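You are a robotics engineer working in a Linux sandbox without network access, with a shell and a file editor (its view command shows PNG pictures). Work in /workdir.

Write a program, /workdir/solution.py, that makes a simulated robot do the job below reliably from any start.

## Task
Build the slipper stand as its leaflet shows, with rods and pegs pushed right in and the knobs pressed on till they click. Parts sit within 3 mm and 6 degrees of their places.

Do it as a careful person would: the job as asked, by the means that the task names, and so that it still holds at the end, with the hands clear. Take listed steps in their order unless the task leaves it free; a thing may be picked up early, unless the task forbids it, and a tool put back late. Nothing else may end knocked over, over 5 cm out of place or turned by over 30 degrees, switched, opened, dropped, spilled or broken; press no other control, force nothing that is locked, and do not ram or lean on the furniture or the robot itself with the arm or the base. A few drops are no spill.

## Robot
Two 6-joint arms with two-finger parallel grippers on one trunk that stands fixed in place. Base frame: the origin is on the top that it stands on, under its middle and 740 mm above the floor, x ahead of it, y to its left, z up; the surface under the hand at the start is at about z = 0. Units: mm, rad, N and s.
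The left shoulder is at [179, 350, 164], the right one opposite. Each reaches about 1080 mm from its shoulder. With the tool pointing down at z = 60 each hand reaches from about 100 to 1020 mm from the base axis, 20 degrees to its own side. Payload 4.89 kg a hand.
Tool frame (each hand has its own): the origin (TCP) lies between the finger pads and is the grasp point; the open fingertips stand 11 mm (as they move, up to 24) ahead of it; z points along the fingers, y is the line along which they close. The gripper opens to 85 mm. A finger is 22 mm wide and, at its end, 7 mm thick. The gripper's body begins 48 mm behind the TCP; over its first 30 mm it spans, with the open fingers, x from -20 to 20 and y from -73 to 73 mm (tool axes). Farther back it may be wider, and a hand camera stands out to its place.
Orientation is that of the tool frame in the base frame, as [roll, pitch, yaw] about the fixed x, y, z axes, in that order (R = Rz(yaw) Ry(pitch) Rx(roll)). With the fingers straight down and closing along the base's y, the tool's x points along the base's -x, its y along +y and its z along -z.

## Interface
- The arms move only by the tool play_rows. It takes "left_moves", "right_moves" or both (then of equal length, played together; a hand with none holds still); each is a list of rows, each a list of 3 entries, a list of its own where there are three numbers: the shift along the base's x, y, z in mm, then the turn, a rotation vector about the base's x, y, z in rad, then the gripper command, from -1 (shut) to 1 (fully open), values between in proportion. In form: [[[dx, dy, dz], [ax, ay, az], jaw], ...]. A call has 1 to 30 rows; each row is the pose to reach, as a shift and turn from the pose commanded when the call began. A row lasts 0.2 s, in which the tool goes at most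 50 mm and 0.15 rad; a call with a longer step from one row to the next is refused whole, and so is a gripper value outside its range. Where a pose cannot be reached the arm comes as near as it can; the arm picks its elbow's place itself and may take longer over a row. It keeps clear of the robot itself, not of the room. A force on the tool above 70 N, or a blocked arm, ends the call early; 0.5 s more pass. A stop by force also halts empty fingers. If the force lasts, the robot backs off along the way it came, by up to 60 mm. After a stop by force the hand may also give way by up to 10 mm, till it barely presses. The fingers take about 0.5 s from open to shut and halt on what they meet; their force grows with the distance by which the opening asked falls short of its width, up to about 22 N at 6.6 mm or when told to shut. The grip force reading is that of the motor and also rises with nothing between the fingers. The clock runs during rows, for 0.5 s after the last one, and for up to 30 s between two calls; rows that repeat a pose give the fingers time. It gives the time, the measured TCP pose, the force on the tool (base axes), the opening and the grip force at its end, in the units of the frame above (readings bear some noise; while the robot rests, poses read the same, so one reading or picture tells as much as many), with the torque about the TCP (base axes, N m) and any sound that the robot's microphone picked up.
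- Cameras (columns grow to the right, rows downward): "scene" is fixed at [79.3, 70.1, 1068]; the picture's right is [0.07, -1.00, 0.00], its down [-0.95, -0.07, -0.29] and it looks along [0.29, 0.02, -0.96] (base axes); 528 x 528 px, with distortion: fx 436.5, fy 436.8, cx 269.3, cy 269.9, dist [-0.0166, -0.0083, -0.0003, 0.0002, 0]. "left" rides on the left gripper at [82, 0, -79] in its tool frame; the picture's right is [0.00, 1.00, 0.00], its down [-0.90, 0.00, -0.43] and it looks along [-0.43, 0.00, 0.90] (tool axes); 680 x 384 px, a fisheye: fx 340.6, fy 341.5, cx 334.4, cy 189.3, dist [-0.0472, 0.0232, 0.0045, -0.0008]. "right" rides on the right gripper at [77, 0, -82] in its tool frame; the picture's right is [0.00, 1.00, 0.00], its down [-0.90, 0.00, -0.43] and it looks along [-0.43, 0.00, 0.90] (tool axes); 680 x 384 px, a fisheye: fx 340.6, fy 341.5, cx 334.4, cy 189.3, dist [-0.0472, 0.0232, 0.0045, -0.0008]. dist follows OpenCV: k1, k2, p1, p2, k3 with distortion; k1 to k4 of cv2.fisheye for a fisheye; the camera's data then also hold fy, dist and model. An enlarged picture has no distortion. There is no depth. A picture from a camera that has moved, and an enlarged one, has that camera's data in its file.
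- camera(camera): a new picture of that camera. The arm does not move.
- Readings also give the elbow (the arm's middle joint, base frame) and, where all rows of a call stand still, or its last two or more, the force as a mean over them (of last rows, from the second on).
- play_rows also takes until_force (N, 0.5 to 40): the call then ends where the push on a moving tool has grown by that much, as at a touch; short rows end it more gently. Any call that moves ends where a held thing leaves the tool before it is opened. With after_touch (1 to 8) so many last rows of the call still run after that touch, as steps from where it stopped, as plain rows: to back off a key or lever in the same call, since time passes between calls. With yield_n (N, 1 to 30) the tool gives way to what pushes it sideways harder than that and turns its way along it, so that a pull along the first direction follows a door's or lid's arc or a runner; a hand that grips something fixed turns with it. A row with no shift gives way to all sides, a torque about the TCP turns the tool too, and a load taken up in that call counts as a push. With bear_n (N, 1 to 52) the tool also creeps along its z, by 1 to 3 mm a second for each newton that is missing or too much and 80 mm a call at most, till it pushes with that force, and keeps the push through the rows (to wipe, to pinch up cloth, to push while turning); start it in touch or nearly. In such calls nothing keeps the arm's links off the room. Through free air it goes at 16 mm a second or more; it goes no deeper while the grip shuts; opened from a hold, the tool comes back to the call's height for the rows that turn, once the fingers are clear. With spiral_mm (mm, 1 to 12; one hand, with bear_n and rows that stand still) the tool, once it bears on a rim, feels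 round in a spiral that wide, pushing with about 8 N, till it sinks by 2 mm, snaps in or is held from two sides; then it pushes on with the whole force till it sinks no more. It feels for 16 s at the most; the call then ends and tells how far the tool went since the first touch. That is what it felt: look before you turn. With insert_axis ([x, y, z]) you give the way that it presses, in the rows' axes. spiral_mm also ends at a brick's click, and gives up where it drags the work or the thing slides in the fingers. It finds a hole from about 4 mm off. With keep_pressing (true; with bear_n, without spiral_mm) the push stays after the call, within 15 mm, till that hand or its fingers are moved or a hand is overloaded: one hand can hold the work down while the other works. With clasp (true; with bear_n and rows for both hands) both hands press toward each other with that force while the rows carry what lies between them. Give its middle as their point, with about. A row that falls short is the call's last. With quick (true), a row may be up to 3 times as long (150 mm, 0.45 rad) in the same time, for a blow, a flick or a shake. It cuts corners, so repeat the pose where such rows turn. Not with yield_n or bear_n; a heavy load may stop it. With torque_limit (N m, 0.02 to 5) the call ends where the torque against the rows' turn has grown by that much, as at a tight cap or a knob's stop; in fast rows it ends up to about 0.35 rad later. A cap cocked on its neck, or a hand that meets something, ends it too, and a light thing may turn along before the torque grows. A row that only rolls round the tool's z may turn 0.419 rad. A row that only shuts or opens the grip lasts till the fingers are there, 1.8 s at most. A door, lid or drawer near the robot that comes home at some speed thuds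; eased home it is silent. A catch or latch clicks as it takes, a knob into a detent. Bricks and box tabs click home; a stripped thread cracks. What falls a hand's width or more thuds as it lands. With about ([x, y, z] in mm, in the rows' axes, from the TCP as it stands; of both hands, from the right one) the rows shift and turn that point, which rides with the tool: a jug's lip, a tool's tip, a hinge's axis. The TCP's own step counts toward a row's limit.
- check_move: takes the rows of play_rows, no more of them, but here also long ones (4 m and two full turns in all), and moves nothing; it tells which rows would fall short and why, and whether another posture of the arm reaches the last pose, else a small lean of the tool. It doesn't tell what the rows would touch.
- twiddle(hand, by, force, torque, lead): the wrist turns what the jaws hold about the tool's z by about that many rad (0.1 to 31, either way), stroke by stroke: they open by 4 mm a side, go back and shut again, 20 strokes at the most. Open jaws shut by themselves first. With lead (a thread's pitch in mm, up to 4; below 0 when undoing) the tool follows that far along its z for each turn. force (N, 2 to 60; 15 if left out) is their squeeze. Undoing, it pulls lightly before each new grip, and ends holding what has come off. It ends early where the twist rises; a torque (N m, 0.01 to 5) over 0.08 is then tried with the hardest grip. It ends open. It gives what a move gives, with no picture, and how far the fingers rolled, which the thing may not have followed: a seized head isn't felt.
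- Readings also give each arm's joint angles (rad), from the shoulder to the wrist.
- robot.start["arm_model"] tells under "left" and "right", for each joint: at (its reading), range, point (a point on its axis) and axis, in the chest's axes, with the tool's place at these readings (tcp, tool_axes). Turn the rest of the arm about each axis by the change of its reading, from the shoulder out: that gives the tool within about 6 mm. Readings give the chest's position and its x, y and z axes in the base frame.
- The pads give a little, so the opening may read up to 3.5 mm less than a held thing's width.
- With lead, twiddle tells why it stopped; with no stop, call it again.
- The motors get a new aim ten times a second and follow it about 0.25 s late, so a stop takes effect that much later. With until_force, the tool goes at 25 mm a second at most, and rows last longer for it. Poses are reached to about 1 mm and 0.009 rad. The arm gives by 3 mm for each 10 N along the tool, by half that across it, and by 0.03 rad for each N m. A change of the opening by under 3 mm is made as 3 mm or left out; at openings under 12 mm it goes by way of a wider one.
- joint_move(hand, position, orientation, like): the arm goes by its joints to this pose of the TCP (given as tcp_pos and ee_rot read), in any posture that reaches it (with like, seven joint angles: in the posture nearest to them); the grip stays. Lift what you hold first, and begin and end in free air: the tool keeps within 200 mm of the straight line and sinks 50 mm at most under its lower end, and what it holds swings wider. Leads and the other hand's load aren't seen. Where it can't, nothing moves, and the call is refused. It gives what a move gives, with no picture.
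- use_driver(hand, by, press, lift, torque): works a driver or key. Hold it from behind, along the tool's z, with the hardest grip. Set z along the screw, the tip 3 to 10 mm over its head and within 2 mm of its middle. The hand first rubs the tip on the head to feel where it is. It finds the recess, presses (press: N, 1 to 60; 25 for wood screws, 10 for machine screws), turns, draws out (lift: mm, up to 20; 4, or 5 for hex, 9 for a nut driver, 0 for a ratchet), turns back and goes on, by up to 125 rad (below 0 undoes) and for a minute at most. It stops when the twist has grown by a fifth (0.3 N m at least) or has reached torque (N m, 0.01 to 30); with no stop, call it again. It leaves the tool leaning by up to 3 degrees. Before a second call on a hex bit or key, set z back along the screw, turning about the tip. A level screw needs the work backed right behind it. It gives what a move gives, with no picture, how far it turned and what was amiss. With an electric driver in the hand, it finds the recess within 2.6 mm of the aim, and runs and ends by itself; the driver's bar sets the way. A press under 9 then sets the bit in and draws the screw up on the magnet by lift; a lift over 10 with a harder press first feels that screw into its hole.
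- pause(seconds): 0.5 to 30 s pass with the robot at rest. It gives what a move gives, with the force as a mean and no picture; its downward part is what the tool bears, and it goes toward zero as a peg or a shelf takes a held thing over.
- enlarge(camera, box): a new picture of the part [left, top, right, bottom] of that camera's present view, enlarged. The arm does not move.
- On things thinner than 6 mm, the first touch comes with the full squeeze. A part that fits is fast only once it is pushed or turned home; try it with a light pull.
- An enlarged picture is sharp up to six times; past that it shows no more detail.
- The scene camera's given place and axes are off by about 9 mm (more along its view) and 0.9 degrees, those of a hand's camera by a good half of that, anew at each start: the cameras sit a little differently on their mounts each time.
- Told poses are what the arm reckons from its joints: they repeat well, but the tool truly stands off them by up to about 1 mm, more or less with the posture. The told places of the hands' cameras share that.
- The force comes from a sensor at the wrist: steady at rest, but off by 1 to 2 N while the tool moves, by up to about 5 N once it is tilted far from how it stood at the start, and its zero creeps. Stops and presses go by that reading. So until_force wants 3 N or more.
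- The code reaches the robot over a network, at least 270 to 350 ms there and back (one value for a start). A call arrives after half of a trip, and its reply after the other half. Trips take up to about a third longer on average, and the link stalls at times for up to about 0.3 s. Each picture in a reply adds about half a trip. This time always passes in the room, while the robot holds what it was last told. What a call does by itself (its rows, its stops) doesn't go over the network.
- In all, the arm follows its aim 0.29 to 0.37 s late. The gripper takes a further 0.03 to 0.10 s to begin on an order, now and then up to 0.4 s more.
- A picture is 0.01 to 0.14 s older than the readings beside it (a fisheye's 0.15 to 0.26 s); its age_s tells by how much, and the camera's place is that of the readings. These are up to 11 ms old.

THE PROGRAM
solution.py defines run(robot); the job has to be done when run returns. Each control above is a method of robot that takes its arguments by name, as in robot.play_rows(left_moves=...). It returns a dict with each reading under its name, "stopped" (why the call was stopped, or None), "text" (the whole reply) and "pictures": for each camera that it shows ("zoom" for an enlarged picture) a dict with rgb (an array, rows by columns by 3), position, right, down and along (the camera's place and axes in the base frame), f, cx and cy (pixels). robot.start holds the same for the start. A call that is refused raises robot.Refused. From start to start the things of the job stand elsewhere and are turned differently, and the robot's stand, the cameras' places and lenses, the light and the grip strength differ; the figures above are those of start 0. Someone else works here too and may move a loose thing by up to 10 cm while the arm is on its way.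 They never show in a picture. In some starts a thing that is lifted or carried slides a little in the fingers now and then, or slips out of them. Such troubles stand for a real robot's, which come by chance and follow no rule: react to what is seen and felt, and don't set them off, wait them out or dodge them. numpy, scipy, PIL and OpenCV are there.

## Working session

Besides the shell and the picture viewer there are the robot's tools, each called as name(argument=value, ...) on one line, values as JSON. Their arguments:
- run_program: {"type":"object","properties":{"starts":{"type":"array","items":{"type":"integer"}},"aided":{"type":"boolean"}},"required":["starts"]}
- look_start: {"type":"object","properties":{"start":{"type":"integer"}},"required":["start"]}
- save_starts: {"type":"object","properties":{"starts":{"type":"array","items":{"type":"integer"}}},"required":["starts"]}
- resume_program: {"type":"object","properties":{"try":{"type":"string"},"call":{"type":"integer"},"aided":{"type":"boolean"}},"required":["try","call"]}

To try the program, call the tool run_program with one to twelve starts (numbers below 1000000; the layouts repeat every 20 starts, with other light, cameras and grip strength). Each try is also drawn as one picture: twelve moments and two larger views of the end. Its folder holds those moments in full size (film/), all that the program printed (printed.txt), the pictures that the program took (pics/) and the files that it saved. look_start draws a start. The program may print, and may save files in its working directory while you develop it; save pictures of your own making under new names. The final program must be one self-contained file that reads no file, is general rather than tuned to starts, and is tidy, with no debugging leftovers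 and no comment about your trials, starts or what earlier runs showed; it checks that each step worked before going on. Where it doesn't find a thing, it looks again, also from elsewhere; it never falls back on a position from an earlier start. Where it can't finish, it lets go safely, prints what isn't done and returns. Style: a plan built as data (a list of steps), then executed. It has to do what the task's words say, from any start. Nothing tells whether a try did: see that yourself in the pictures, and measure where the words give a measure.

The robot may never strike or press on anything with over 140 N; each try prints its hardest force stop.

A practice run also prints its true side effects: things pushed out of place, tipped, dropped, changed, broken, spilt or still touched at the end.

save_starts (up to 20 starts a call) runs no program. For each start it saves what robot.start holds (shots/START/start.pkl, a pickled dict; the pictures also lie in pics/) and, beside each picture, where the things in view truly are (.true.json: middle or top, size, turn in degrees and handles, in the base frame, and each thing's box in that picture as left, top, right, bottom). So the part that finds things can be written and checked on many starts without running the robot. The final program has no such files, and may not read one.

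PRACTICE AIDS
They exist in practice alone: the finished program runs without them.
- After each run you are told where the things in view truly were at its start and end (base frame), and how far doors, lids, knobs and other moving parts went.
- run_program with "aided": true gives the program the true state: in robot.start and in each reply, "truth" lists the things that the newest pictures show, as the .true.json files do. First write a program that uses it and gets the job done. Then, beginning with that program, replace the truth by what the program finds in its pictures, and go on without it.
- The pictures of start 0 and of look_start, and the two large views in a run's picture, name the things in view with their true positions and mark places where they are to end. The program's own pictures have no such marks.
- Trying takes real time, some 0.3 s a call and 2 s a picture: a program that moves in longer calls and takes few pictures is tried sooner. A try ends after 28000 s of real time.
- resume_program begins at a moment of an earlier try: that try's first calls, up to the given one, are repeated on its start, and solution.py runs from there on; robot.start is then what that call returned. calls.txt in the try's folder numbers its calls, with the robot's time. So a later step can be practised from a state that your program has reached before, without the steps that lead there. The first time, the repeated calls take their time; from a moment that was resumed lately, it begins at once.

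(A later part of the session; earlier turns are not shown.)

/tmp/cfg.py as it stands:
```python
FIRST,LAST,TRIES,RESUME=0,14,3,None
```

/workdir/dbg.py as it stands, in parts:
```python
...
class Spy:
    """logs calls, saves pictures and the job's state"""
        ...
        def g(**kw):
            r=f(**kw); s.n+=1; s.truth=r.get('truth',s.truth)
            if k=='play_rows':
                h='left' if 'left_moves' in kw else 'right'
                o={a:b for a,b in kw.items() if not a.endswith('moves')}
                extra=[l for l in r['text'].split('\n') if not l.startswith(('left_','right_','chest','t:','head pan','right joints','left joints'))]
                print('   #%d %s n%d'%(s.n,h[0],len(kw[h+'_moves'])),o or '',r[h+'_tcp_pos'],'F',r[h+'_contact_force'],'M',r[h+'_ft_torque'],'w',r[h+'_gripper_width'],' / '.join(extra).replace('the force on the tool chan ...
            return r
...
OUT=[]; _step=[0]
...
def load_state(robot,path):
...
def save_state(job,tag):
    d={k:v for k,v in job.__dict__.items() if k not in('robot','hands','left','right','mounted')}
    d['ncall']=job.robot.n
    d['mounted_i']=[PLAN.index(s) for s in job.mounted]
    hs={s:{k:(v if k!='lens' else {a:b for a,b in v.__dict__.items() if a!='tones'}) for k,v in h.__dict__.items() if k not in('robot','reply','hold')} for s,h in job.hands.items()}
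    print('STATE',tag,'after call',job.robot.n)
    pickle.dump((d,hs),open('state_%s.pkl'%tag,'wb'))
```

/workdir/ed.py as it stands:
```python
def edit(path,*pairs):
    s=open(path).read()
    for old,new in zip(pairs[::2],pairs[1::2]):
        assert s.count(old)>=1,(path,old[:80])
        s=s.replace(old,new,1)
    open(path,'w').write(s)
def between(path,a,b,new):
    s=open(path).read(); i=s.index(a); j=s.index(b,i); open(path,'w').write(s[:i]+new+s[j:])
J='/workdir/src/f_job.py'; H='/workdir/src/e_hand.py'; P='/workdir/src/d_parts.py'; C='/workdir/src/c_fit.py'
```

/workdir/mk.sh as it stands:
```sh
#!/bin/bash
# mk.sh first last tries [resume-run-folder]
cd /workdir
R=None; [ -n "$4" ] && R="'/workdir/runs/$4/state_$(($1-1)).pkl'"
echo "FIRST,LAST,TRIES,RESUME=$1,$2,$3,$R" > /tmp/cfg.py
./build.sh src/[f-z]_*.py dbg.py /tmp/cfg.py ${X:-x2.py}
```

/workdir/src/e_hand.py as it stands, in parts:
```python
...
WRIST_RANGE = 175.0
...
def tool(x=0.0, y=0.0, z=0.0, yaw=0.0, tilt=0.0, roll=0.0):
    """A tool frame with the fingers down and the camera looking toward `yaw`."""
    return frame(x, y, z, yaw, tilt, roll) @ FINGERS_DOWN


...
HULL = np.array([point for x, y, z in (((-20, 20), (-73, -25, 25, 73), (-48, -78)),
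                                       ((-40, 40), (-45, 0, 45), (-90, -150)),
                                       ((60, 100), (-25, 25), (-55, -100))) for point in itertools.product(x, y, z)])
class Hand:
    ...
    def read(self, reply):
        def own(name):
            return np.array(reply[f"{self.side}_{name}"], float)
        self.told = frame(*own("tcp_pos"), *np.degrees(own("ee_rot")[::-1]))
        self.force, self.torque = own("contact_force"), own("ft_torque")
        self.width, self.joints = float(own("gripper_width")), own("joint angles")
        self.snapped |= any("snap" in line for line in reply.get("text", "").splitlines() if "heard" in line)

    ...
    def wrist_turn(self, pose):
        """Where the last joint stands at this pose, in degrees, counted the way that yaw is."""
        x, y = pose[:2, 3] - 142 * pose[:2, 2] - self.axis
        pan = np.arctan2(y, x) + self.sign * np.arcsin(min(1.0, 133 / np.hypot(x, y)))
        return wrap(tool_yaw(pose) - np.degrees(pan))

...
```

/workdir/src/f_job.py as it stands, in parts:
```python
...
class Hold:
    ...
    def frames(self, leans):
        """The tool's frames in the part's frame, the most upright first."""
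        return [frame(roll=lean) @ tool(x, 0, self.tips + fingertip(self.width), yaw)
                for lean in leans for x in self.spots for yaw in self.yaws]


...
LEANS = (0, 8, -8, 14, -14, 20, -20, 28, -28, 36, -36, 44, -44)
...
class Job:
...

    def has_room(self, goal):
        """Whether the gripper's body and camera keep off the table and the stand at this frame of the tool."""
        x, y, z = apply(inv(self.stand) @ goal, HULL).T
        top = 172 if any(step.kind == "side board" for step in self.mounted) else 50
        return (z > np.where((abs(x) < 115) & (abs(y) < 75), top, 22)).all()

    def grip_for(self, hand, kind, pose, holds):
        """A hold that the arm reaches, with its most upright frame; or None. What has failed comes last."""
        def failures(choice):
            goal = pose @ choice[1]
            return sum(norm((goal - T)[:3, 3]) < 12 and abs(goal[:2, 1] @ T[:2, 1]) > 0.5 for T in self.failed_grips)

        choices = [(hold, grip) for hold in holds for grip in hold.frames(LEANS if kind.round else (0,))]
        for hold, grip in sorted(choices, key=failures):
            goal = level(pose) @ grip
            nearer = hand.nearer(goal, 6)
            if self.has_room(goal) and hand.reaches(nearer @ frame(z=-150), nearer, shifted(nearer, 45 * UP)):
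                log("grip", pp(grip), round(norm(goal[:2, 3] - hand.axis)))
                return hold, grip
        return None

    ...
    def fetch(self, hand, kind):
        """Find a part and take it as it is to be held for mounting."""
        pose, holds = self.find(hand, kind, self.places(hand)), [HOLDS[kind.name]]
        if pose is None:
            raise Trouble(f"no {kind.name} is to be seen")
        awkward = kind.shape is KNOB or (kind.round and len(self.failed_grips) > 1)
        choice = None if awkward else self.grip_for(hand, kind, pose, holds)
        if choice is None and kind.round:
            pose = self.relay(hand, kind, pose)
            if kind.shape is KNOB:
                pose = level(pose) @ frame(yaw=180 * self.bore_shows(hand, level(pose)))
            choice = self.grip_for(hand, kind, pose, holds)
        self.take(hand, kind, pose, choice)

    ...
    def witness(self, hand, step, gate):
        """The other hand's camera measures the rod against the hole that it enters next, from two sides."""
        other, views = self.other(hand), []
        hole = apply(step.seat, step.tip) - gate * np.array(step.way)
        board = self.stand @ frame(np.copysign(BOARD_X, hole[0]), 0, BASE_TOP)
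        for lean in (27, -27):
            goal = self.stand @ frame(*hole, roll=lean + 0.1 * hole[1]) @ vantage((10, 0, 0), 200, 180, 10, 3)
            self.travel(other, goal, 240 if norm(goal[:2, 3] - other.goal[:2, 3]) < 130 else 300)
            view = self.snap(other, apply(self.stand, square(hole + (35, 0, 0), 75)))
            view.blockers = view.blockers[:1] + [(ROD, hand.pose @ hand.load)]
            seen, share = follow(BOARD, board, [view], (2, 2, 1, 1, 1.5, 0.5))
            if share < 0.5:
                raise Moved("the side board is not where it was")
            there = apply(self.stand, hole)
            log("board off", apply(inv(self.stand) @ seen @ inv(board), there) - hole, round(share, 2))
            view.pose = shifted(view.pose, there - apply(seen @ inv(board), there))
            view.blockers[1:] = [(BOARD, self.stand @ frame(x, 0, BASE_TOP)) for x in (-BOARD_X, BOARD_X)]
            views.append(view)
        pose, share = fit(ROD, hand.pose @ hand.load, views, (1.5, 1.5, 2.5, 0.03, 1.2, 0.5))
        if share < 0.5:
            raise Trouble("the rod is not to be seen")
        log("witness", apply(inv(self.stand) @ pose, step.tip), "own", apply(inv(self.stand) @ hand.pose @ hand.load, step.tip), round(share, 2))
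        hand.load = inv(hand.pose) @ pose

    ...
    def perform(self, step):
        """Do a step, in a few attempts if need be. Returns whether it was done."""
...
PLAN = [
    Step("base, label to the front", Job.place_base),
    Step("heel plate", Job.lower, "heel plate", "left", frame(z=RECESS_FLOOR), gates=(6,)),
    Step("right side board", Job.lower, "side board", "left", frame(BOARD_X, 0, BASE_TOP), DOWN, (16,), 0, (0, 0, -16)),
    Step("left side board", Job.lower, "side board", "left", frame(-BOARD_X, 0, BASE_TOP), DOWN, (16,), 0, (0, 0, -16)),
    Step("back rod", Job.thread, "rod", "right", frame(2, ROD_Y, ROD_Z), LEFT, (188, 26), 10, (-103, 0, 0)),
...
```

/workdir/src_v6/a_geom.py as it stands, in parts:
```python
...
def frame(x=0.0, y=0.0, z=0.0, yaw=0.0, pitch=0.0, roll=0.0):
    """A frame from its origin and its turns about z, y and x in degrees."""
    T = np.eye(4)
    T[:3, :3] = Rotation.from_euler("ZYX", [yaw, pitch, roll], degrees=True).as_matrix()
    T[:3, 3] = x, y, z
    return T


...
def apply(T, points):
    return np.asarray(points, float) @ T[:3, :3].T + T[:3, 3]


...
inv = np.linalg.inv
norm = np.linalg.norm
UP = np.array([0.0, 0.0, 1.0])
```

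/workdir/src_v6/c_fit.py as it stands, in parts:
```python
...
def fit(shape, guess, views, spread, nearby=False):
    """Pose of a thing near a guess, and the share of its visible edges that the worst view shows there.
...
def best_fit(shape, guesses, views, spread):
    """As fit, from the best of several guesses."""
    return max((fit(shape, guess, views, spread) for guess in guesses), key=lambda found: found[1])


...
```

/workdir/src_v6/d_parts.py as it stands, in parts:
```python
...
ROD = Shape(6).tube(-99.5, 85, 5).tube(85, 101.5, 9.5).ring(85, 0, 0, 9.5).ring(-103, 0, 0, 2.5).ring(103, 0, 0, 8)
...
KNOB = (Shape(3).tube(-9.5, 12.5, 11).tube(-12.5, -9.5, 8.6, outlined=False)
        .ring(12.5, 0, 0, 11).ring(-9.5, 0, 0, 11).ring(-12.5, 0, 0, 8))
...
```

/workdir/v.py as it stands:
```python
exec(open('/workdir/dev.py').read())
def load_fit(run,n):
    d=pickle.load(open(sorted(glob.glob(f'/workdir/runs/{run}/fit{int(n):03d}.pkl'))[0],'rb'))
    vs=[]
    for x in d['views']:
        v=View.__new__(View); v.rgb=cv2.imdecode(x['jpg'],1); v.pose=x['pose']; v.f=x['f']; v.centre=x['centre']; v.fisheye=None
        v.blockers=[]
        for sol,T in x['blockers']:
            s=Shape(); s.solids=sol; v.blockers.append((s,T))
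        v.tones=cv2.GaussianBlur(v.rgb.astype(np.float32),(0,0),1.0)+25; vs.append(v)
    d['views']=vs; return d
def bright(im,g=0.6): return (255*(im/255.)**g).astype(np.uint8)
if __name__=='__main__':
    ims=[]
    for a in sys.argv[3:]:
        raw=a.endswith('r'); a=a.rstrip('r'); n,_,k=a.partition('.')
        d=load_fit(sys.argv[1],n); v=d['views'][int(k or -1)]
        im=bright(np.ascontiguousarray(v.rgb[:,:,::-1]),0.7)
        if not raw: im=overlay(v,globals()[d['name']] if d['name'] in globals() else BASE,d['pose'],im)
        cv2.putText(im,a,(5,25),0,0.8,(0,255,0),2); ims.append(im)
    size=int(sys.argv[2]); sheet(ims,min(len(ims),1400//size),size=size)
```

```bash
cd /workdir && grep -B14 -m2 "TROUBLE the rod is not to be seen" runs/051_start5/printed.txt | cut -c1-200; grep -B8 "TROUBLE the fingers do not get round the knob" runs/051_start{1,12,117}/printed.txt | grep -v fit | cut -c1-200
```

```text
   fit118 ROD~ (271.8 -146.7 115.7|y-93.2 p-0.2 r0.1) 0.65
   fit119 ROD (271.8 -145.6 114.9|y-93.2 p-1.5 r0.1) 0.62
load (-95.9 0.1 19.7|y0.1 p0.1 r-180.0) 0.65
   #254 l n16  [238.6, -4.0, 211.5] F [0.3, -1.4, 0.6] M [0.22, 0.14, 0.07] w 85.3 
   fit120 BOARD~ (332.0 -10.0 24.1|y-92.9 p0.1 r0.1) 0.15
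   fit121 BOARD (332.1 -9.3 24.3|y-93.2 p-2.9 r0.2) 0.77
board off [-5.71 -0.48  0.26] 0.77
settle True [-1.63  1.39 -0.04]
   #257 l n9  [331.5, -8.3, 202.3] F [0.1, -0.5, -2.0] M [-0.03, 0.05, -0.08] w 85.3 
   fit122 BOARD~ (331.9 -10.2 24.1|y-93.0 p-0.2 r0.1) 0.25
   fit123 BOARD (332.0 -8.9 24.2|y-92.9 p-2.8 r-0.0) 0.86
board off [-5.81 -0.21  0.36] 0.86
   fit124 ROD (268.3 -150.0 114.6|y-92.6 p-1.9 r0.1) 0.35
front rod: the rod is not to be seen
TROUBLE the rod is not to be seen
--
   #264 r n4  [266.7, -242.6, 135.9] F [0.3, -0.1, -0.2] M [-0.02, 0.06, 0.02] w 18.5 
   fit125 ROD~ (272.4 -146.7 115.8|y-93.2 p-0.6 r0.1) 0.65
   fit126 ROD (272.4 -146.5 115.0|y-93.2 p-1.8 r0.1) 0.59
load (-96.4 0.0 19.8|y0.1 p0.5 r-180.0) 0.65
   #267 l n16  [239.2, -4.0, 211.3] F [0.7, -1.0, 1.0] M [0.19, 0.22, 0.05] w 85.3 
   fit127 BOARD~ (332.1 -10.1 23.9|y-92.7 p-0.0 r0.1) 0.21
   fit128 BOARD (332.4 -9.4 24.1|y-93.2 p-2.8 r0.2) 0.78
board off [-5.58 -0.2   0.01] 0.78
   #269 l n9  [331.5, -8.0, 202.3] F [0.2, 0.4, -2.2] M [-0.12, 0.07, -0.02] w 85.3 
   fit129 BOARD~ (332.0 -10.2 24.1|y-93.0 p0.0 r0.1) 0.21
   fit130 BOARD (331.5 -8.3 24.0|y-92.9 p-2.6 r-0.1) 0.70
board off [-5.97 -0.61  0.27] 0.7
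   fit131 ROD (268.8 -150.0 114.8|y-92.7 p-2.4 r0.1) 0.28
front rod: the rod is not to be seen
TROUBLE the rod is not to be seen
runs/051_start1/printed.txt-grip (0.0 0.0 14.4|y90.0 p0.0 r-180.0) 233
runs/051_start1/printed.txt-   #304 l n20  [311.7, 334.2, 199.8] F [0.1, -0.4, -0.7] M [0.06, 0.0, 0.03] w 40.5 
runs/051_start1/printed.txt-   #305 l n13  [280.0, 348.4, 80.4] F [0.9, -0.6, -0.1] M [0.11, 0.12, 0.03] w 40.5 
runs/051_start1/printed.txt-   #307 l n1  [279.8, 348.4, 65.6] F [0.6, -1.3, -0.3] M [0.19, 0.06, 0.03] w 40.5 
runs/051_start1/printed.txt-   #308 l n6 {'until_force': 5} [279.8, 348.4, 48.1] F [0.8, -1.0, -0.1] M [0.15, 0.1, 0.03] w 40.5 left hand out of reach, approached as far as the arm can: row 4 (row 4: 
runs/051_start1/printed.txt-touched early [ -0.58   0.45 -12.72   0.01   0.    -0.01]
runs/051_start1/printed.txt-back knob: the fingers do not get round the knob
runs/051_start1/printed.txt:TROUBLE the fingers do not get round the knob
--
runs/051_start1/printed.txt-grip (0.0 0.0 14.4|y90.0 p0.0 r-180.0) 215
runs/051_start1/printed.txt-   #393 l n20  [306.4, 403.8, 199.7] F [0.6, -0.6, -0.1] M [0.1, 0.05, 0.0] w 39.6 
runs/051_start1/printed.txt-   #394 l n13  [274.0, 418.3, 79.9] F [0.2, 0.0, -0.1] M [0.02, 0.01, 0.0] w 39.6 
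runs/051_start1/printed.txt-   #396 l n1  [273.3, 418.3, 65.1] F [0.6, -0.6, 0.0] M [0.1, 0.04, 0.02] w 39.6 
runs/051_start1/printed.txt-   #397 l n6 {'until_force': 5} [273.4, 418.1, 63.2] F [0.3, -0.1, 0.1] M [0.02, 0.01, 0.04] w 39.6 left hand out of reach, approached as far as the arm can: row 1 (row 1: 
runs/051_start1/printed.txt-touched early [ -0.45   0.29 -28.35  -0.     0.    -0.  ]
runs/051_start1/printed.txt-front knob: the fingers do not get round the knob
runs/051_start1/printed.txt:TROUBLE the fingers do not get round the knob
--
runs/051_start12/printed.txt-grip (0.0 0.0 14.4|y90.0 p0.0 r-180.0) 218
runs/051_start12/printed.txt-   #401 l n20  [307.0, 379.4, 199.8] F [0.8, 0.1, -0.4] M [0.01, 0.08, -0.02] w 40.0 
runs/051_start12/printed.txt-   #402 l n13  [275.2, 394.0, 81.1] F [-0.2, 0.3, 0.0] M [-0.03, -0.05, -0.02] w 40.0 
runs/051_start12/printed.txt-   #404 l n1  [275.4, 393.9, 66.1] F [0.2, 0.6, 0.0] M [-0.08, 0.0, -0.01] w 40.0 
runs/051_start12/printed.txt-   #405 l n6 {'until_force': 5} [275.4, 394.0, 60.5] F [0.3, 0.6, -0.3] M [-0.08, 0.02, 0.0] w 40.0 left hand out of reach, approached as far as the arm can: row 2 (row 2:
runs/051_start12/printed.txt-touched early [  0.28   0.4  -24.76  -0.     0.     0.  ]
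runs/051_start12/printed.txt-front knob: the fingers do not get round the knob
runs/051_start12/printed.txt:TROUBLE the fingers do not get round the knob
--
runs/051_start117/printed.txt-grip (0.0 0.0 14.4|y90.0 p0.0 r-180.0) 217
runs/051_start117/printed.txt-   #420 l n20  [305.9, 375.3, 198.0] F [-0.3, -0.9, 0.8] M [0.16, -0.06, 0.02] w 40.3 
runs/051_start117/printed.txt-   #421 l n13  [273.8, 390.4, 77.7] F [-0.5, -0.7, 0.7] M [0.1, -0.06, 0.0] w 40.3 
runs/051_start117/printed.txt-   #423 l n1  [271.8, 389.7, 63.2] F [-0.3, -0.5, 1.0] M [0.08, -0.02, 0.01] w 40.3 
runs/051_start117/printed.txt-   #424 l n6 {'until_force': 5} [271.9, 389.5, 62.3] F [-0.3, -0.8, 0.9] M [0.12, -0.04, 0.02] w 40.3 left hand out of reach, approached as far as the arm can: row 1 (row
runs/051_start117/printed.txt-touched early [ -0.27   0.55 -29.26  -0.    -0.     0.01]
runs/051_start117/printed.txt-front knob: the fingers do not get round the knob
runs/051_start117/printed.txt:TROUBLE the fingers do not get round the knob
```

```bash
cd /workdir && python v.py 051_start5 460 124.0 124.1 119 131.0 131.1 126; grep -h -A1 "^board off" runs/051_*/printed.txt | grep "fit.* ROD" | awk '{print $NF}' | sort -n | head -12 | tr '\n' ' '; grep -h "^board off" runs/051_*/printed.txt | awk '{print $3}' | tr -d '[' | sort -n | head -20 | tr '\n' ' '
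```

```text
0.28 0.35 0.59 0.61 0.67 0.67 0.68 0.70 0.70 0.71 0.71 0.74 -8.63 -8.41 -8.38 -8.38 -8.34 -8.2 -8.19 -7.93 -7.47 -7.38 -7.38 -7.32 -7.03 -6.99 -6.97 -6.95 -6.92 -6.89 -6.88 -6.84 
```

View /tmp/m.png

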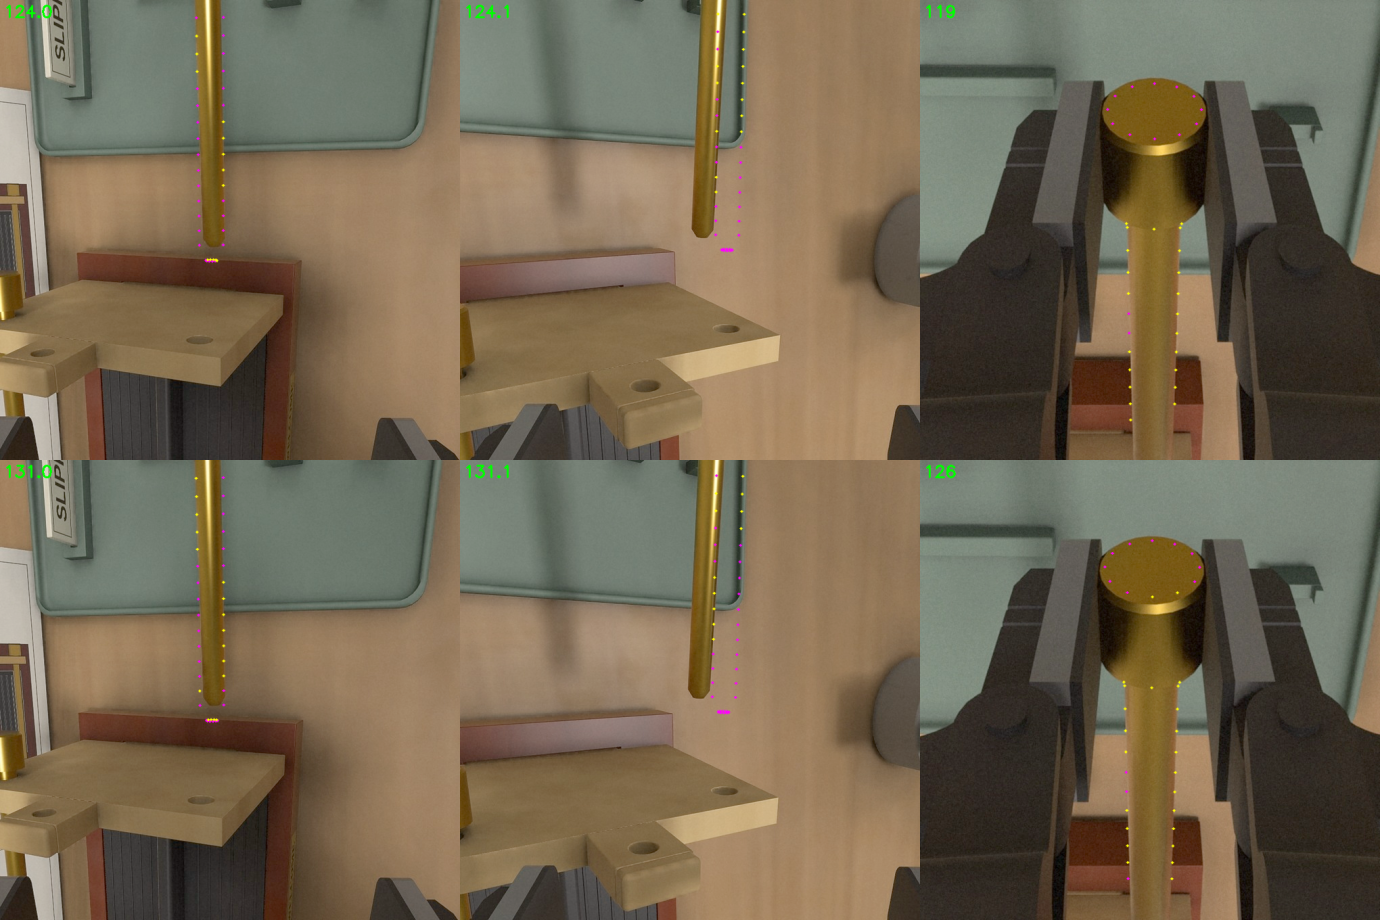

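```bash
cd /workdir && cat dev.py | head -20; cat > t14.py <<'E'
exec(open('v.py').read().split("if __name__")[0])
def pp(T): return '(%.1f %.1f %.1f|y%.1f p%.1f r%.1f)'%(*T[:3,3],*Rotation.from_matrix(T[:3,:3]).as_euler('ZYX',degrees=True))
import time
for n in (124,131):
    d=load_fit('051_start5',n); g=d['guess']; print('guess',pp(g))
    head=frame(96)
    for p in (-4,-2,0,2,4):
        t=time.time()
        r=fit(ROD,g@head@frame(pitch=p)@inv(head),d['views'],d['spread']); print(p,pp(r[0]),round(r[1],2),round(time.time()-t,2))
    r=fit(ROD,g,d['views'],(4,1.5,2.5,0.03,1.2,0.5)); print('wide',pp(r[0]),round(r[1],2))
E
python t14.py
```

```text
import pickle,glob,os,sys
for f in sorted(glob.glob('/workdir/src/[a-e]_*.py')): exec(compile(open(f).read(),f,'exec'))
np.set_printoptions(precision=2,suppress=True,linewidth=170)
def overlay(v,shape,pose,img=None,col=(0,255,255)):
    img=np.ascontiguousarray(v.rgb[:,:,::-1]).copy() if img is None else img
    e=Edges(v,shape,pose,2.5)
    if len(e.world):
        o,w=e.nearest(max(.5,1.5*e.pixel))
        for p,ww in zip(v.project(e.world),w):
            cv2.circle(img,tuple(int(round(c*16)) for c in p),24,col if ww>0.1 else (255,0,255),-1,cv2.LINE_AA,4)
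    return img
def sheet(ims,cols=3,out='/tmp/m.png',size=None):
    if size: ims=[cv2.resize(i,(size,int(size*i.shape[0]/i.shape[1])),interpolation=cv2.INTER_AREA) for i in ims]
    h=max(i.shape[0] for i in ims); w=max(i.shape[1] for i in ims)
    W=np.zeros((h*((len(ims)+cols-1)//cols),w*cols,3),np.uint8)
    for k,i in enumerate(ims): W[k//cols*h:k//cols*h+i.shape[0],k%cols*w:k%cols*w+i.shape[1]]=i
    cv2.imwrite(out,W)
def rect(v,T,xr,yr,s=4):
    X,Y=np.meshgrid(np.arange(xr[0]*s,xr[1]*s)/s,np.arange(yr[0]*s,yr[1]*s)/s)
    return v.sample(v.rgb,v.project(apply(T,np.dstack([X,Y,0*X]))))
guess (271.8 -146.7 115.7|y-93.2 p-0.2 r0.1)
-4 (271.7 -147.8 107.6|y-93.2 p-6.2 r0.1) 0.71 0.04
-2 (271.7 -147.8 107.4|y-93.3 p-6.0 r0.1) 0.7 0.03
0 (268.3 -150.0 114.5|y-92.7 p-1.7 r0.1) 0.35 0.03
2 (268.2 -150.2 113.9|y-92.8 p-0.7 r0.1) 0.35 0.03
4 (268.5 -150.7 112.9|y-92.8 p1.6 r0.1) 0.25 0.03
wide (271.7 -148.1 107.0|y-93.2 p-5.3 r0.1) 0.57
guess (272.4 -146.7 115.8|y-93.2 p-0.6 r0.1)
-4 (272.4 -148.2 107.2|y-93.2 p-6.4 r0.1) 0.7 0.04
-2 (272.4 -148.2 107.1|y-93.3 p-6.2 r0.1) 0.66 0.03
0 (268.8 -150.0 114.9|y-92.7 p-2.4 r0.1) 0.33 0.03
2 (268.7 -150.2 114.1|y-92.8 p-1.4 r0.1) 0.23 0.03
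4 (273.0 -152.0 119.2|y-93.4 p2.2 r0.1) 0.28 0.03
wide (272.1 -155.0 107.7|y-93.2 p-6.0 r0.1) 0.71
```

```bash
cd /workdir && python - <<'E'
from ed import *
between(J,"    def has_room(self, goal):","        for hold, grip in sorted(choices",'''    def has_room(self, goal):
        """Whether the hand keeps off the table and the stand, and the wrist off the walls, at this frame of the tool."""
        x, y, z = apply(inv(self.stand) @ goal, HULL).T
        top = 172 if any(step.kind == "side board" for step in self.mounted) else 50
        across, back, _ = apply(inv(self.bay) @ goal, (0, 0, -400))
        return (z > np.where((abs(x) < 115) & (abs(y) < 75), top, 22)).all() and abs(across) < 650 and back < 230

    def grip_for(self, hand, kind, pose, holds):
        """A hold that the arm reaches, with its most upright frame; or None.

        What has failed comes last, and so does what has the wrist near the end of its range."""
        def drawbacks(choice):
            goal = pose @ choice[1]
            failures = sum(norm((goal - T)[:3, 3]) < 12 and abs(goal[:2, 1] @ T[:2, 1]) > 0.5 for T in self.failed_grips)
            return failures, abs(hand.wrist_turn(goal)) > WRIST_RANGE - 35

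        choices = [(hold, grip) for hold in holds for grip in hold.frames(LEANS if kind.round else (0,))]
''')
edit(J,"sorted(choices, key=failures)","sorted(choices, key=drawbacks)",
'''        awkward = kind.shape is KNOB or (kind.round and len(self.failed_grips) > 1)
''','''        awkward = kind.shape is KNOB or (kind.round and len(self.failed_grips) > 1 and pose[2, 3] < kind.rest - 4)
''','''        pose, share = fit(ROD, hand.pose @ hand.load, views, (1.5, 1.5, 2.5, 0.03, 1.2, 0.5))
''','''        spread = (1.5, 1.5, 2.5, 0.03, 1.2, 0.5)
        pose, share = fit(ROD, hand.pose @ hand.load, views, spread)
        if share < 0.55:
            guesses = [hand.pose @ frame(pitch=droop) @ hand.load for droop in range(-9, 10, 3)]
            pose, share = best_fit(ROD, guesses, views, spread)
''')
E
awk 'length>120{print FILENAME": "FNR}' src/*.py | head; grep -n "length" /dev/null; awk 'length>120 && !/log\(/{print FILENAME": "FNR": "length}' src/*.py
```

```text
src/f_job.py: 174
src/f_job.py: 320
src/f_job.py: 332
src/f_job.py: 534
src/f_job.py: 678
src/f_job.py: 320: 121
src/f_job.py: 332: 121
```

```bash
cd /workdir && python - <<'E'
from ed import *
edit(J,'"""Whether the hand keeps off the table and the stand, and the wrist off the walls, at this frame of the tool."""','"""Whether at this frame of the tool the hand keeps off table and stand, and the wrist off the walls."""',
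'''            failures = sum(norm((goal - T)[:3, 3]) < 12 and abs(goal[:2, 1] @ T[:2, 1]) > 0.5 for T in self.failed_grips)
            return failures, abs(''','''            alike = [norm((goal - T)[:3, 3]) < 12 and abs(goal[:2, 1] @ T[:2, 1]) > 0.5 for T in self.failed_grips]
            return sum(alike), abs(''')
E
awk 'length>120 && !/log\(/{print FILENAME": "FNR": "length}' src/*.py
cat > x12.py <<'E'
def run(robot):
    import traceback
    job=Job(Spy(robot)) if not RESUME else load_state(Spy(robot),RESUME)
    try:
        for i,step in enumerate(PLAN):
            if i<FIRST or i>LAST: continue
            if not job.perform(step): OUT.append('GAVE UP'); break
            save_state(job,str(i))
    except Exception: print(traceback.format_exc()[-900:]); OUT.append('CRASH')
    print(('\n'+' '*1)*1100); print(OUT)
E
X=x2.py ./mk.sh 0 14 3
```

```text
(no output)
```

run_program(starts=[114,117,14,34,12,5])

```text
start 114: the program ran to its end; ended at 1342 s after 862 calls; force stops 0; side effects: none; picture: runs/052_start114/film.png
truly, at the start (base frame, mm): slipper stand base middle [186.0, -14.0, 12.0], turned -102.0 degrees; heel plate middle [313.0, 254.0, 20.0], turned -90.0 degrees; cross rail middle [319.0, -295.0, 19.0], turned 90.0 degrees; slipper sign middle [361.0, -256.0, 22.0], turned -90.0 degrees; side board middle [307.0, 427.0, 86.0], turned -90.0 degrees; brass rod middle [180.0, -318.0, 22.0], turned 0.0 degrees; locking peg middle [188.0, 234.0, 22.0], turned -179.0 degrees; side board middle [307.0, 366.0, 86.0], turned -90.0 degrees; brass rod middle [225.0, -318.0, 22.0], turned 0.0 degrees; locking peg middle [361.0, -396.0, 22.0], turned -172.0 degrees; rod knob middle [188.0, 397.0, 22.0], turned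 0.0 degrees; rod knob middle [188.0, 327.0, 22.0], turned 0.0 degrees; slipper stand leaflet middle [495.0, 0.0, 133.0], turned -90.0 degrees; rod tray middle [273.0, -316.0, 10.0], turned -90.0 degrees; blue plug middle [471.0, -697.0, 8.0], turned -90.0 degrees
truly, at the end (base frame, mm): slipper stand base middle [286.0, 2.0, 12.0], turned -82.0 degrees; heel plate middle [286.0, 3.0, 33.0], turned -82.0 degrees; cross rail middle [287.0, 1.0, 141.0], turned 98.0 degrees; slipper sign middle [359.0, -256.0, 22.0], turned -90.0 degrees; side board middle [275.0, 82.0, 88.0], turned -82.0 degrees; brass rod middle [340.0, 6.0, 115.0], turned 8.0 degrees; locking peg middle [274.0, 90.0, 152.0], turned 8.0 degrees; side board middle [298.0, -79.0, 88.0], turned -82.0 degrees; brass rod middle [234.0, -9.0, 115.0], turned -172.0 degrees; locking peg middle [300.0, -88.0, 152.0], turned -172.0 degrees; rod knob middle [220.0, 93.0, 115.0], turned -172.0 degrees; rod knob middle [325.0, 108.0, 115.0], turned -172.0 degrees; board tray middle [272.0, 315.0, 11.0], turned -90.0 degrees; rod tray middle [272.0, -316.0, 10.0], turned -90.0 degrees; slipper stand leaflet middle [495.0, 0.0, 133.0], turned -90.0 degrees
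 is to be seen
   #857 r n13  [380.3, -330.1, 329.3] F [0.5, 0.5, 0.1] M [-0.09, 0.11, -0.02] w 85.2 
   #858 r n8  [355.3, 1.1, 421.9] F [-0.1, -0.6, -0.1] M [0.04, -0.01, -0.05] w 85.2 
   fit387 BASE (285.0 10.3 0.0|y-82.0 p-0.0 r0.0) 0.43
   fit388 BASE (378.3 52.6 -0.1|y-168.8 p-0.0 r0.0) 0.25
   fit389 BASE (285.0 10.3 0.0|y-82.0 p-0.0 r0.0) 0.44
stand (285.0 10.3 0.0|y-82.0 p-0.0 r0.0)
   #860 r n4  [242.5, 4.0, 303.0] F [0.5, 0.3, 1.1] M [-0.03, 0.11, -0.03] w 85.2 
   fit390 BASE~ (285.1 9.9 -0.1|y-81.8 p0.0 r-0.0) 0.73
   fit391 BASE (286.6 1.4 -0.1|y-81.9 p0.0 r-0.0) 0.87
   #862 r n10  [380.6, -329.9, 330.5] F [0.2, 0.0, -0.3] M [-0.03, 0.06, -0.04] w 85.2 
                                                                                                                                                                                                                                                                                                                                                                                                                                                                                                                                                                                                                                                                                                                                                                                                                                                                                                                                                                                                                                                                                                                                                                                                                                                                                                                                                                                                                                                                                                                                                                                                                                                                
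['9:fingers do not get round cross rail', '13:no sign is to be seen', '13:no sign is to be seen', '13:no sign is to be seen', '13:no sign is to be seen', '13:no sign is to be seen', '13:no sign is to be seen', 'GAVE UP']

start 117: the program ran to its end; ended at 957 s after 560 calls; force stops 0; side effects: none; picture: runs/052_start117/film.png
truly, at the start (base frame, mm): slipper stand base middle [272.0, -2.0, 12.0], turned 12.0 degrees; heel plate middle [409.0, 257.0, 20.0], turned -86.0 degrees; cross rail middle [427.0, -313.0, 20.0], turned -86.0 degrees; slipper sign middle [493.0, -248.0, 22.0], turned -86.0 degrees; side board middle [391.0, 428.0, 86.0], turned -86.0 degrees; brass rod middle [317.0, -323.0, 22.0], turned 4.0 degrees; locking peg middle [285.0, 228.0, 22.0], turned -175.0 degrees; side board middle [396.0, 369.0, 86.0], turned -86.0 degrees; brass rod middle [362.0, -320.0, 22.0], turned 4.0 degrees; locking peg middle [503.0, -388.0, 22.0], turned -168.0 degrees; rod knob middle [275.0, 391.0, 22.0], turned 4.0 degrees; rod knob middle [280.0, 321.0, 22.0], turned 4.0 degrees; slipper stand leaflet middle [608.0, 16.0, 133.0], turned -86.0 degrees; rod tray middle [409.0, -314.0, 10.0], turned -86.0 degrees; board tray middle [364.0, 314.0, 11.0], turned -86.0 degrees
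truly, at the end (base frame, mm): slipper stand base middle [400.0, 1.0, 12.0], turned -86.0 degrees; heel plate middle [401.0, 0.0, 33.0], turned -86.0 degrees; cross rail middle [400.0, 1.0, 141.0], turned -86.0 degrees; slipper sign middle [401.0, 2.0, 155.0], turned -86.0 degrees; side board middle [394.0, 82.0, 88.0], turned -86.0 degrees; brass rod middle [346.0, -6.0, 115.0], turned 4.0 degrees; locking peg middle [393.0, 91.0, 152.0], turned -175.0 degrees; side board middle [406.0, -80.0, 88.0], turned -86.0 degrees; brass rod middle [454.0, 3.0, 115.0], turned 5.0 degrees; locking peg middle [407.0, -89.0, 152.0], turned -175.0 degrees; rod knob middle [339.0, 97.0, 115.0], turned -176.0 degrees; rod knob middle [446.0, 105.0, 115.0], turned -175.0 degrees; board tray middle [364.0, 314.0, 11.0], turned -86.0 degrees; rod tray middle [409.0, -314.0, 10.0], turned -86.0 degrees
.75
is back knob (-0.9 -0.3 -0.1|y-0.0 p-0.0 r0.0) 0.71 True
   fit251 KNOB~ (338.5 97.5 115.1|y-85.8 p-0.0 r0.0) 0.86
is front knob (-0.2 -0.2 -0.3|y-0.0 p-0.0 r0.0) 0.86 True
   fit252 RAIL~ (400.3 1.7 133.6|y-85.6 p0.1 r-0.0) 0.83
   fit253 RAIL (400.3 1.7 133.7|y-85.6 p0.1 r-0.0) 0.85
is cross rail (0.4 0.4 -0.4|y0.2 p0.1 r-0.0) 0.83 True
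   fit254 PEG~ (407.0 -87.6 152.3|y-85.9 p0.2 r-0.0) 0.88
is right peg (-0.0 0.6 -0.5|y-0.1 p0.2 r-0.0) 0.88 True
   fit255 PEG~ (393.5 91.6 152.2|y94.2 p-0.0 r0.0) 0.80
   fit256 PEG (393.5 91.5 152.3|y94.2 p0.0 r0.0) 0.80
is left peg (-0.3 -0.2 -0.6|y-0.0 p-0.0 r0.0) 0.8 True
   fit257 SIGN~ (400.7 2.4 138.6|y-85.7 p-0.1 r0.0) 0.71
   fit258 SIGN (402.0 2.8 141.7|y-86.1 p0.1 r-0.1) 0.56
is sign (-0.3 0.9 -0.4|y0.1 p-0.1 r0.0) 0.71 True
   #560 r n9  [379.3, -329.4, 329.8] F [0.5, 0.6, -1.1] M [-0.09, 0.08, 0.0] w 85.3 
STATE 14 after call 560
                                                                                                                                                                                                                                                                                                                                                                                                                                                                                                                                                                                                                                                                                                                                                                                                                                                                                                                                                                                                                                                                                                                                                                                                                                                                                                                                                                                                                                                                                                                                                                                                                                                                
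[]

start 14: the program ran to its end; ended at 1144 s after 692 calls; force stops 0; side effects: none; picture: runs/052_start14/film.png
truly, at the start (base frame, mm): slipper stand base middle [186.0, -14.0, 12.0], turned -102.0 degrees; heel plate middle [313.0, 254.0, 20.0], turned -90.0 degrees; cross rail middle [319.0, -295.0, 19.0], turned 90.0 degrees; slipper sign middle [361.0, -256.0, 22.0], turned -90.0 degrees; side board middle [307.0, 427.0, 86.0], turned -90.0 degrees; brass rod middle [180.0, -318.0, 22.0], turned 0.0 degrees; locking peg middle [188.0, 234.0, 22.0], turned -179.0 degrees; side board middle [307.0, 366.0, 86.0], turned -90.0 degrees; brass rod middle [225.0, -318.0, 22.0], turned 0.0 degrees; locking peg middle [361.0, -396.0, 22.0], turned -172.0 degrees; rod knob middle [188.0, 397.0, 22.0], turned 0.0 degrees; rod knob middle [188.0, 327.0, 22.0], turned 0.0 degrees; slipper stand leaflet middle [495.0, 0.0, 133.0], turned -90.0 degrees; rod tray middle [273.0, -316.0, 10.0], turned -90.0 degrees
truly, at the end (base frame, mm): slipper stand base middle [282.0, 4.0, 12.0], turned -81.0 degrees; heel plate middle [281.0, 3.0, 33.0], turned -81.0 degrees; cross rail middle [282.0, 3.0, 141.0], turned 98.0 degrees; slipper sign middle [282.0, 3.0, 155.0], turned -82.0 degrees; side board middle [270.0, 84.0, 88.0], turned -82.0 degrees; brass rod middle [335.0, 8.0, 115.0], turned 8.0 degrees; locking peg middle [269.0, 92.0, 152.0], turned 8.0 degrees; side board middle [294.0, -76.0, 88.0], turned -81.0 degrees; brass rod middle [229.0, -8.0, 115.0], turned -171.0 degrees; locking peg middle [296.0, -86.0, 152.0], turned -171.0 degrees; rod knob middle [213.0, 94.0, 115.0], turned -171.0 degrees; rod knob middle [320.0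, 110.0, 115.0], turned -171.0 degrees; board tray middle [272.0, 315.0, 11.0], turned -90.0 degrees; rod tray middle [272.0, -316.0, 10.0], turned -90.0 degrees; slipper stand leaflet middle [495.0, 0.0, 133.0], turned -90.0 degrees
3|y98.5 p0.1 r-0.0) 0.71
   fit359 PEG (270.0 90.6 152.3|y98.4 p0.1 r-0.0) 0.80
is left peg (-0.4 -0.7 -0.5|y-0.1 p0.1 r-0.0) 0.8 True
   fit360 SIGN~ (282.8 1.2 139.0|y-81.7 p0.1 r0.1) 0.76
   fit361 SIGN (285.8 2.5 140.5|y-81.7 p0.1 r0.1) 0.86
is sign (-0.1 3.3 1.5|y-0.2 p0.1 r0.1) 0.86 False
   #690 r n5  [251.0, -28.6, 302.9] F [0.4, 0.2, -0.1] M [-0.04, 0.07, 0.0] w 85.2 
   fit362 BASE~ (282.3 1.7 -0.3|y-81.6 p-0.0 r0.0) 0.75
   fit363 BASE (282.3 1.7 -0.3|y-81.6 p-0.0 r0.0) 0.75
   fit364 SIGN~ (282.6 1.3 138.5|y-81.8 p-0.0 r0.0) 0.71
   fit365 SIGN (282.4 0.8 139.1|y-81.7 p0.0 r0.1) 0.67
is sign (0.4 0.2 -0.5|y-0.1 p-0.0 r0.0) 0.71 True
   #692 r n9  [379.9, -329.7, 330.4] F [0.6, 0.3, -0.4] M [-0.07, 0.09, 0.0] w 85.2 
STATE 14 after call 692
                                                                                                                                                                                                                                                                                                                                                                                                                                                                                                                                                                                                                                                                                                                                                                                                                                                                                                                                                                                                                                                                                                                                                                                                                                                                                                                                                                                                                                                            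                                                                                                                                                                                                    
['3:left hand was stopped: stopped in row 4 (left hand): held th', '9:fingers do not get round cross rail', '11:peg is not in its seat']

start 34: the program ran to its end; ended at 1128 s after 669 calls; force stops 0; side effects: none; picture: runs/052_start34/film.png
truly, at the start (base frame, mm): slipper stand base middle [186.0, -14.0, 12.0], turned -102.0 degrees; heel plate middle [313.0, 254.0, 20.0], turned -90.0 degrees; cross rail middle [319.0, -295.0, 19.0], turned 90.0 degrees; slipper sign middle [361.0, -256.0, 22.0], turned -90.0 degrees; side board middle [307.0, 427.0, 86.0], turned -90.0 degrees; brass rod middle [180.0, -318.0, 22.0], turned 0.0 degrees; locking peg middle [188.0, 234.0, 22.0], turned -179.0 degrees; side board middle [307.0, 366.0, 86.0], turned -90.0 degrees; brass rod middle [225.0, -318.0, 22.0], turned 0.0 degrees; locking peg middle [361.0, -396.0, 22.0], turned -172.0 degrees; rod knob middle [188.0, 397.0, 22.0], turned 0.0 degrees; rod knob middle [188.0, 327.0, 22.0], turned 0.0 degrees; slipper stand leaflet middle [495.0, 0.0, 133.0], turned -90.0 degrees; blue plug middle [471.0, -697.0, 8.0], turned -90.0 degrees; rod tray middle [273.0, -316.0, 10.0], turned -90.0 degrees; board tray middle [272.0, 315.0, 11.0], turned -90.0 degrees
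truly, at the end (base frame, mm): slipper stand base middle [282.0, 4.0, 12.0], turned -80.0 degrees; heel plate middle [281.0, 3.0, 33.0], turned -80.0 degrees; cross rail middle [281.0, 2.0, 141.0], turned 100.0 degrees; slipper sign middle [281.0, 2.0, 155.0], turned -80.0 degrees; side board middle [267.0, 83.0, 88.0], turned -80.0 degrees; brass rod middle [335.0, 10.0, 115.0], turned 10.0 degrees; locking peg middle [265.0, 91.0, 152.0], turned 10.0 degrees; side board middle [296.0, -77.0, 88.0], turned -80.0 degrees; brass rod middle [228.0, -9.0, 115.0], turned -170.0 degrees; locking peg middle [297.0, -86.0, 152.0], turned -170.0 degrees; rod knob middle [210.0, 92.0, 115.0], turned -170.0 degrees; rod knob middle [316.0, 111.0, 115.0], turned -170.0 degrees; board tray middle [272.0, 315.0, 11.0], turned -90.0 degrees; rod tray middle [274.0, -315.0, 10.0], turned -90.0 degrees; slipper stand leaflet middle [495.0, 0.0, 133.0], turned -90.0 degrees
0.0 r0.0) 0.86
is back knob (-0.7 -0.9 -0.5|y-0.0 p0.0 r0.0) 0.86 True
   fit319 KNOB~ (210.7 91.8 115.0|y-80.0 p-0.0 r-0.0) 0.92
is front knob (-0.8 -1.1 -0.4|y0.0 p-0.0 r-0.0) 0.92 True
   fit320 RAIL~ (281.8 1.8 133.8|y-80.0 p-0.1 r0.2) 0.88
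is cross rail (0.8 -0.8 -0.2|y0.0 p-0.1 r0.2) 0.88 True
   fit321 PEG~ (297.6 -86.9 152.6|y-80.3 p0.0 r-0.0) 0.69
   fit322 PEG (297.6 -87.0 152.4|y-80.4 p0.0 r-0.0) 0.79
is right peg (0.9 -0.6 -0.4|y-0.4 p0.0 r-0.0) 0.79 True
   fit323 PEG~ (266.3 90.8 151.9|y100.2 p0.1 r0.0) 0.87
is left peg (-0.4 0.5 -0.9|y0.2 p0.1 r0.0) 0.87 True
   fit324 SIGN~ (281.7 1.7 138.6|y-80.0 p-0.0 r0.1) 0.74
   fit325 SIGN (285.1 1.5 140.2|y-80.0 p-0.1 r0.2) 0.63
is sign (0.8 -0.8 -0.4|y-0.1 p-0.0 r0.1) 0.74 True
   #669 r n9  [380.0, -330.0, 330.1] F [-0.8, 0.3, 0.4] M [-0.05, -0.11, -0.02] w 84.8 
STATE 14 after call 669
                                                                                                                                                                                                                                                                                                                                                                                                                                                                                                                                                                                                                                                                                                                                                                                                                                                                                                                                                                                                                                                                                                                                                                                                                                                                                                                                                                                                                                                                                                                                                                                                                                                                
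['9:fingers do not get round cross rail']

start 12: the program ran to its end; ended at 974 s after 559 calls; force stops 0; side effects: none; picture: runs/052_start12/film.png
truly, at the start (base frame, mm): slipper stand base middle [242.0, -7.0, 12.0], turned -43.0 degrees; heel plate middle [409.0, 260.0, 20.0], turned -86.0 degrees; cross rail middle [427.0, -310.0, 20.0], turned -86.0 degrees; slipper sign middle [493.0, -246.0, 22.0], turned -86.0 degrees; side board middle [392.0, 431.0, 86.0], turned -86.0 degrees; brass rod middle [317.0, -321.0, 22.0], turned 4.0 degrees; locking peg middle [286.0, 231.0, 22.0], turned -175.0 degrees; side board middle [396.0, 371.0, 86.0], turned -86.0 degrees; brass rod middle [362.0, -317.0, 22.0], turned 4.0 degrees; locking peg middle [503.0, -385.0, 22.0], turned -168.0 degrees; rod knob middle [276.0, 393.0, 22.0], turned 4.0 degrees; rod knob middle [280.0, 323.0, 22.0], turned 4.0 degrees; rod tray middle [409.0, -312.0, 10.0], turned -86.0 degrees; blue plug middle [571.0, -697.0, 8.0], turned -90.0 degrees; board tray middle [365.0, 317.0, 11.0], turned -86.0 degrees
truly, at the end (base frame, mm): slipper stand base middle [400.0, 2.0, 12.0], turned -86.0 degrees; heel plate middle [400.0, 1.0, 33.0], turned -86.0 degrees; cross rail middle [401.0, 1.0, 141.0], turned -86.0 degrees; slipper sign middle [401.0, 2.0, 155.0], turned -86.0 degrees; side board middle [394.0, 83.0, 88.0], turned -86.0 degrees; brass rod middle [346.0, -5.0, 115.0], turned 4.0 degrees; locking peg middle [393.0, 91.0, 152.0], turned -176.0 degrees; side board middle [406.0, -79.0, 88.0], turned -86.0 degrees; brass rod middle [454.0, 3.0, 115.0], turned 4.0 degrees; locking peg middle [407.0, -88.0, 152.0], turned 4.0 degrees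; rod knob middle [339.0, 98.0, 115.0], turned 4.0 degrees; rod knob middle [446.0, 106.0, 115.0], turned -176.0 degrees; board tray middle [364.0, 319.0, 11.0], turned -86.0 degrees; rod tray middle [409.0, -312.0, 10.0], turned -86.0 degrees
 (407.7 -89.3 152.8|y-86.0 p-0.1 r-0.0) 0.74
is right peg (0.2 0.1 -0.0|y-0.2 p-0.0 r0.0) 0.81 True
   fit256 PEG~ (394.5 90.3 152.0|y94.0 p0.1 r-0.0) 0.70
   fit257 PEG (394.4 90.3 151.8|y93.9 p0.0 r-0.0) 0.78
is left peg (-0.1 0.3 -1.0|y-0.1 p0.0 r-0.0) 0.78 True
   fit258 SIGN~ (401.5 0.5 139.1|y-85.8 p-0.2 r0.0) 0.77
   fit259 SIGN (404.6 -0.1 140.9|y-85.9 p-0.2 r0.2) 0.89
is sign (0.9 3.5 1.9|y0.1 p-0.2 r0.2) 0.89 False
   #557 r n5  [366.7, -27.1, 302.9] F [0.0, -0.1, 0.5] M [0.0, -0.01, 0.01] w 84.8 
   fit260 BASE~ (400.9 0.5 -0.2|y-86.0 p-0.0 r0.0) 0.80
   fit261 BASE (400.7 0.4 -0.2|y-86.2 p-0.0 r0.0) 0.86
   fit262 SIGN~ (401.2 0.3 139.3|y-85.9 p-0.0 r0.0) 0.74
   fit263 SIGN (401.2 0.4 139.2|y-85.9 p-0.0 r0.1) 0.73
is sign (0.2 0.3 0.3|y0.1 p-0.0 r0.0) 0.74 True
   #559 r n8  [379.5, -329.4, 329.9] F [0.0, 0.2, -0.3] M [-0.05, -0.01, 0.01] w 84.8 
STATE 14 after call 559
                                                                                                                                                                                                                                                                                                                                                                                                                                                                                                                                                                                                                                                                                                                                                                                                                                                                                                                                                                                                                                                                                                                                                                                                                                                                                                            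                                                                                                                                                                                                                                                                                                                                                    
[]

start 5: the program ran to its end; ended at 1022 s after 592 calls; force stops 0; side effects: none; picture: runs/052_start5/film.png
truly, at the start (base frame, mm): slipper stand base middle [220.0, 78.0, 12.0], turned -74.0 degrees; heel plate middle [381.0, 322.0, 20.0], turned -93.0 degrees; cross rail middle [340.0, -333.0, 19.0], turned -92.0 degrees; slipper sign middle [398.0, -190.0, 22.0], turned -93.0 degrees; side board middle [387.0, 494.0, 86.0], turned -94.0 degrees; brass rod middle [214.0, -241.0, 22.0], turned -3.0 degrees; locking peg middle [255.0, 310.0, 22.0], turned 177.0 degrees; side board middle [383.0, 435.0, 86.0], turned -93.0 degrees; brass rod middle [259.0, -243.0, 22.0], turned -3.0 degrees; locking peg middle [390.0, -329.0, 22.0], turned -175.0 degrees; rod knob middle [266.0, 472.0, 22.0], turned -3.0 degrees; rod knob middle [262.0, 403.0, 22.0], turned -3.0 degrees; slipper stand leaflet middle [547.0, 57.0, 133.0], turned -93.0 degrees; board tray middle [345.0, 385.0, 11.0], turned -94.0 degrees; rod tray middle [307.0, -244.0, 10.0], turned -93.0 degrees
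truly, at the end (base frame, mm): slipper stand base middle [338.0, 70.0, 12.0], turned -94.0 degrees; heel plate middle [337.0, 70.0, 33.0], turned -94.0 degrees; cross rail middle [338.0, 69.0, 141.0], turned -94.0 degrees; slipper sign middle [339.0, 69.0, 155.0], turned -94.0 degrees; side board middle [344.0, 151.0, 88.0], turned -94.0 degrees; brass rod middle [392.0, 63.0, 115.0], turned 175.0 degrees; locking peg middle [344.0, 159.0, 152.0], turned 176.0 degrees; side board middle [332.0, -11.0, 88.0], turned -94.0 degrees; brass rod middle [284.0, 71.0, 115.0], turned 176.0 degrees; locking peg middle [332.0, -21.0, 152.0], turned 177.0 degrees; rod knob middle [292.0, 174.0, 115.0], turned -4.0 degrees; rod knob middle [400.0, 165.0, 115.0], turned 175.0 degrees; board tray middle [342.0, 385.0, 11.0], turned -93.0 degrees; rod tray middle [307.0, -244.0, 10.0], turned -93.0 degrees; slipper stand leaflet middle [547.0, 57.0, 133.0], turned -93.0 degrees
.0) 0.81
is right peg (0.6 1.4 0.1|y0.1 p0.0 r0.0) 0.81 True
   fit246 PEG~ (345.2 159.5 152.3|y85.6 p-0.0 r0.0) 0.82
   fit247 PEG (345.0 159.4 152.5|y85.7 p0.0 r0.0) 0.80
is left peg (-0.4 -0.1 -0.5|y0.1 p-0.0 r0.0) 0.82 True
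   fit248 SIGN~ (338.0 69.8 139.2|y-94.6 p0.1 r-0.0) 0.27
   fit249 SIGN (342.2 67.8 141.2|y-94.2 p-0.1 r-0.0) 0.90
is sign (2.1 4.2 2.2|y0.3 p-0.1 r-0.0) 0.9 False
   #590 r n5  [300.2, 47.6, 302.8] F [0.4, 0.0, 0.1] M [-0.02, 0.1, 0.01] w 85.3 
   fit250 BASE~ (338.3 69.8 -0.1|y-94.5 p-0.0 r0.0) 0.80
   fit251 BASE (338.2 69.7 -0.1|y-94.6 p-0.0 r0.0) 0.86
   fit252 SIGN~ (339.1 69.1 138.9|y-94.6 p0.1 r-0.2) 0.41
   fit253 SIGN (339.4 68.4 139.6|y-94.1 p-0.2 r-0.0) 0.71
is sign (1.3 1.3 0.6|y0.3 p-0.2 r-0.0) 0.71 True
   #592 r n10  [379.6, -329.8, 330.1] F [-0.2, 0.0, 0.5] M [-0.04, 0.0, 0.01] w 85.3 
STATE 14 after call 592
                                                                                                                                                                                                                                                                                                                                                                                                                                                                                                                                                                                                                                                                                                                                                                                                                                                                                                                                                                                                                                                                                                                                                                                                                                                                                                                                                                                                                                                                                                                                                                                                                                                                
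['7:fingers do not get round knob']
```

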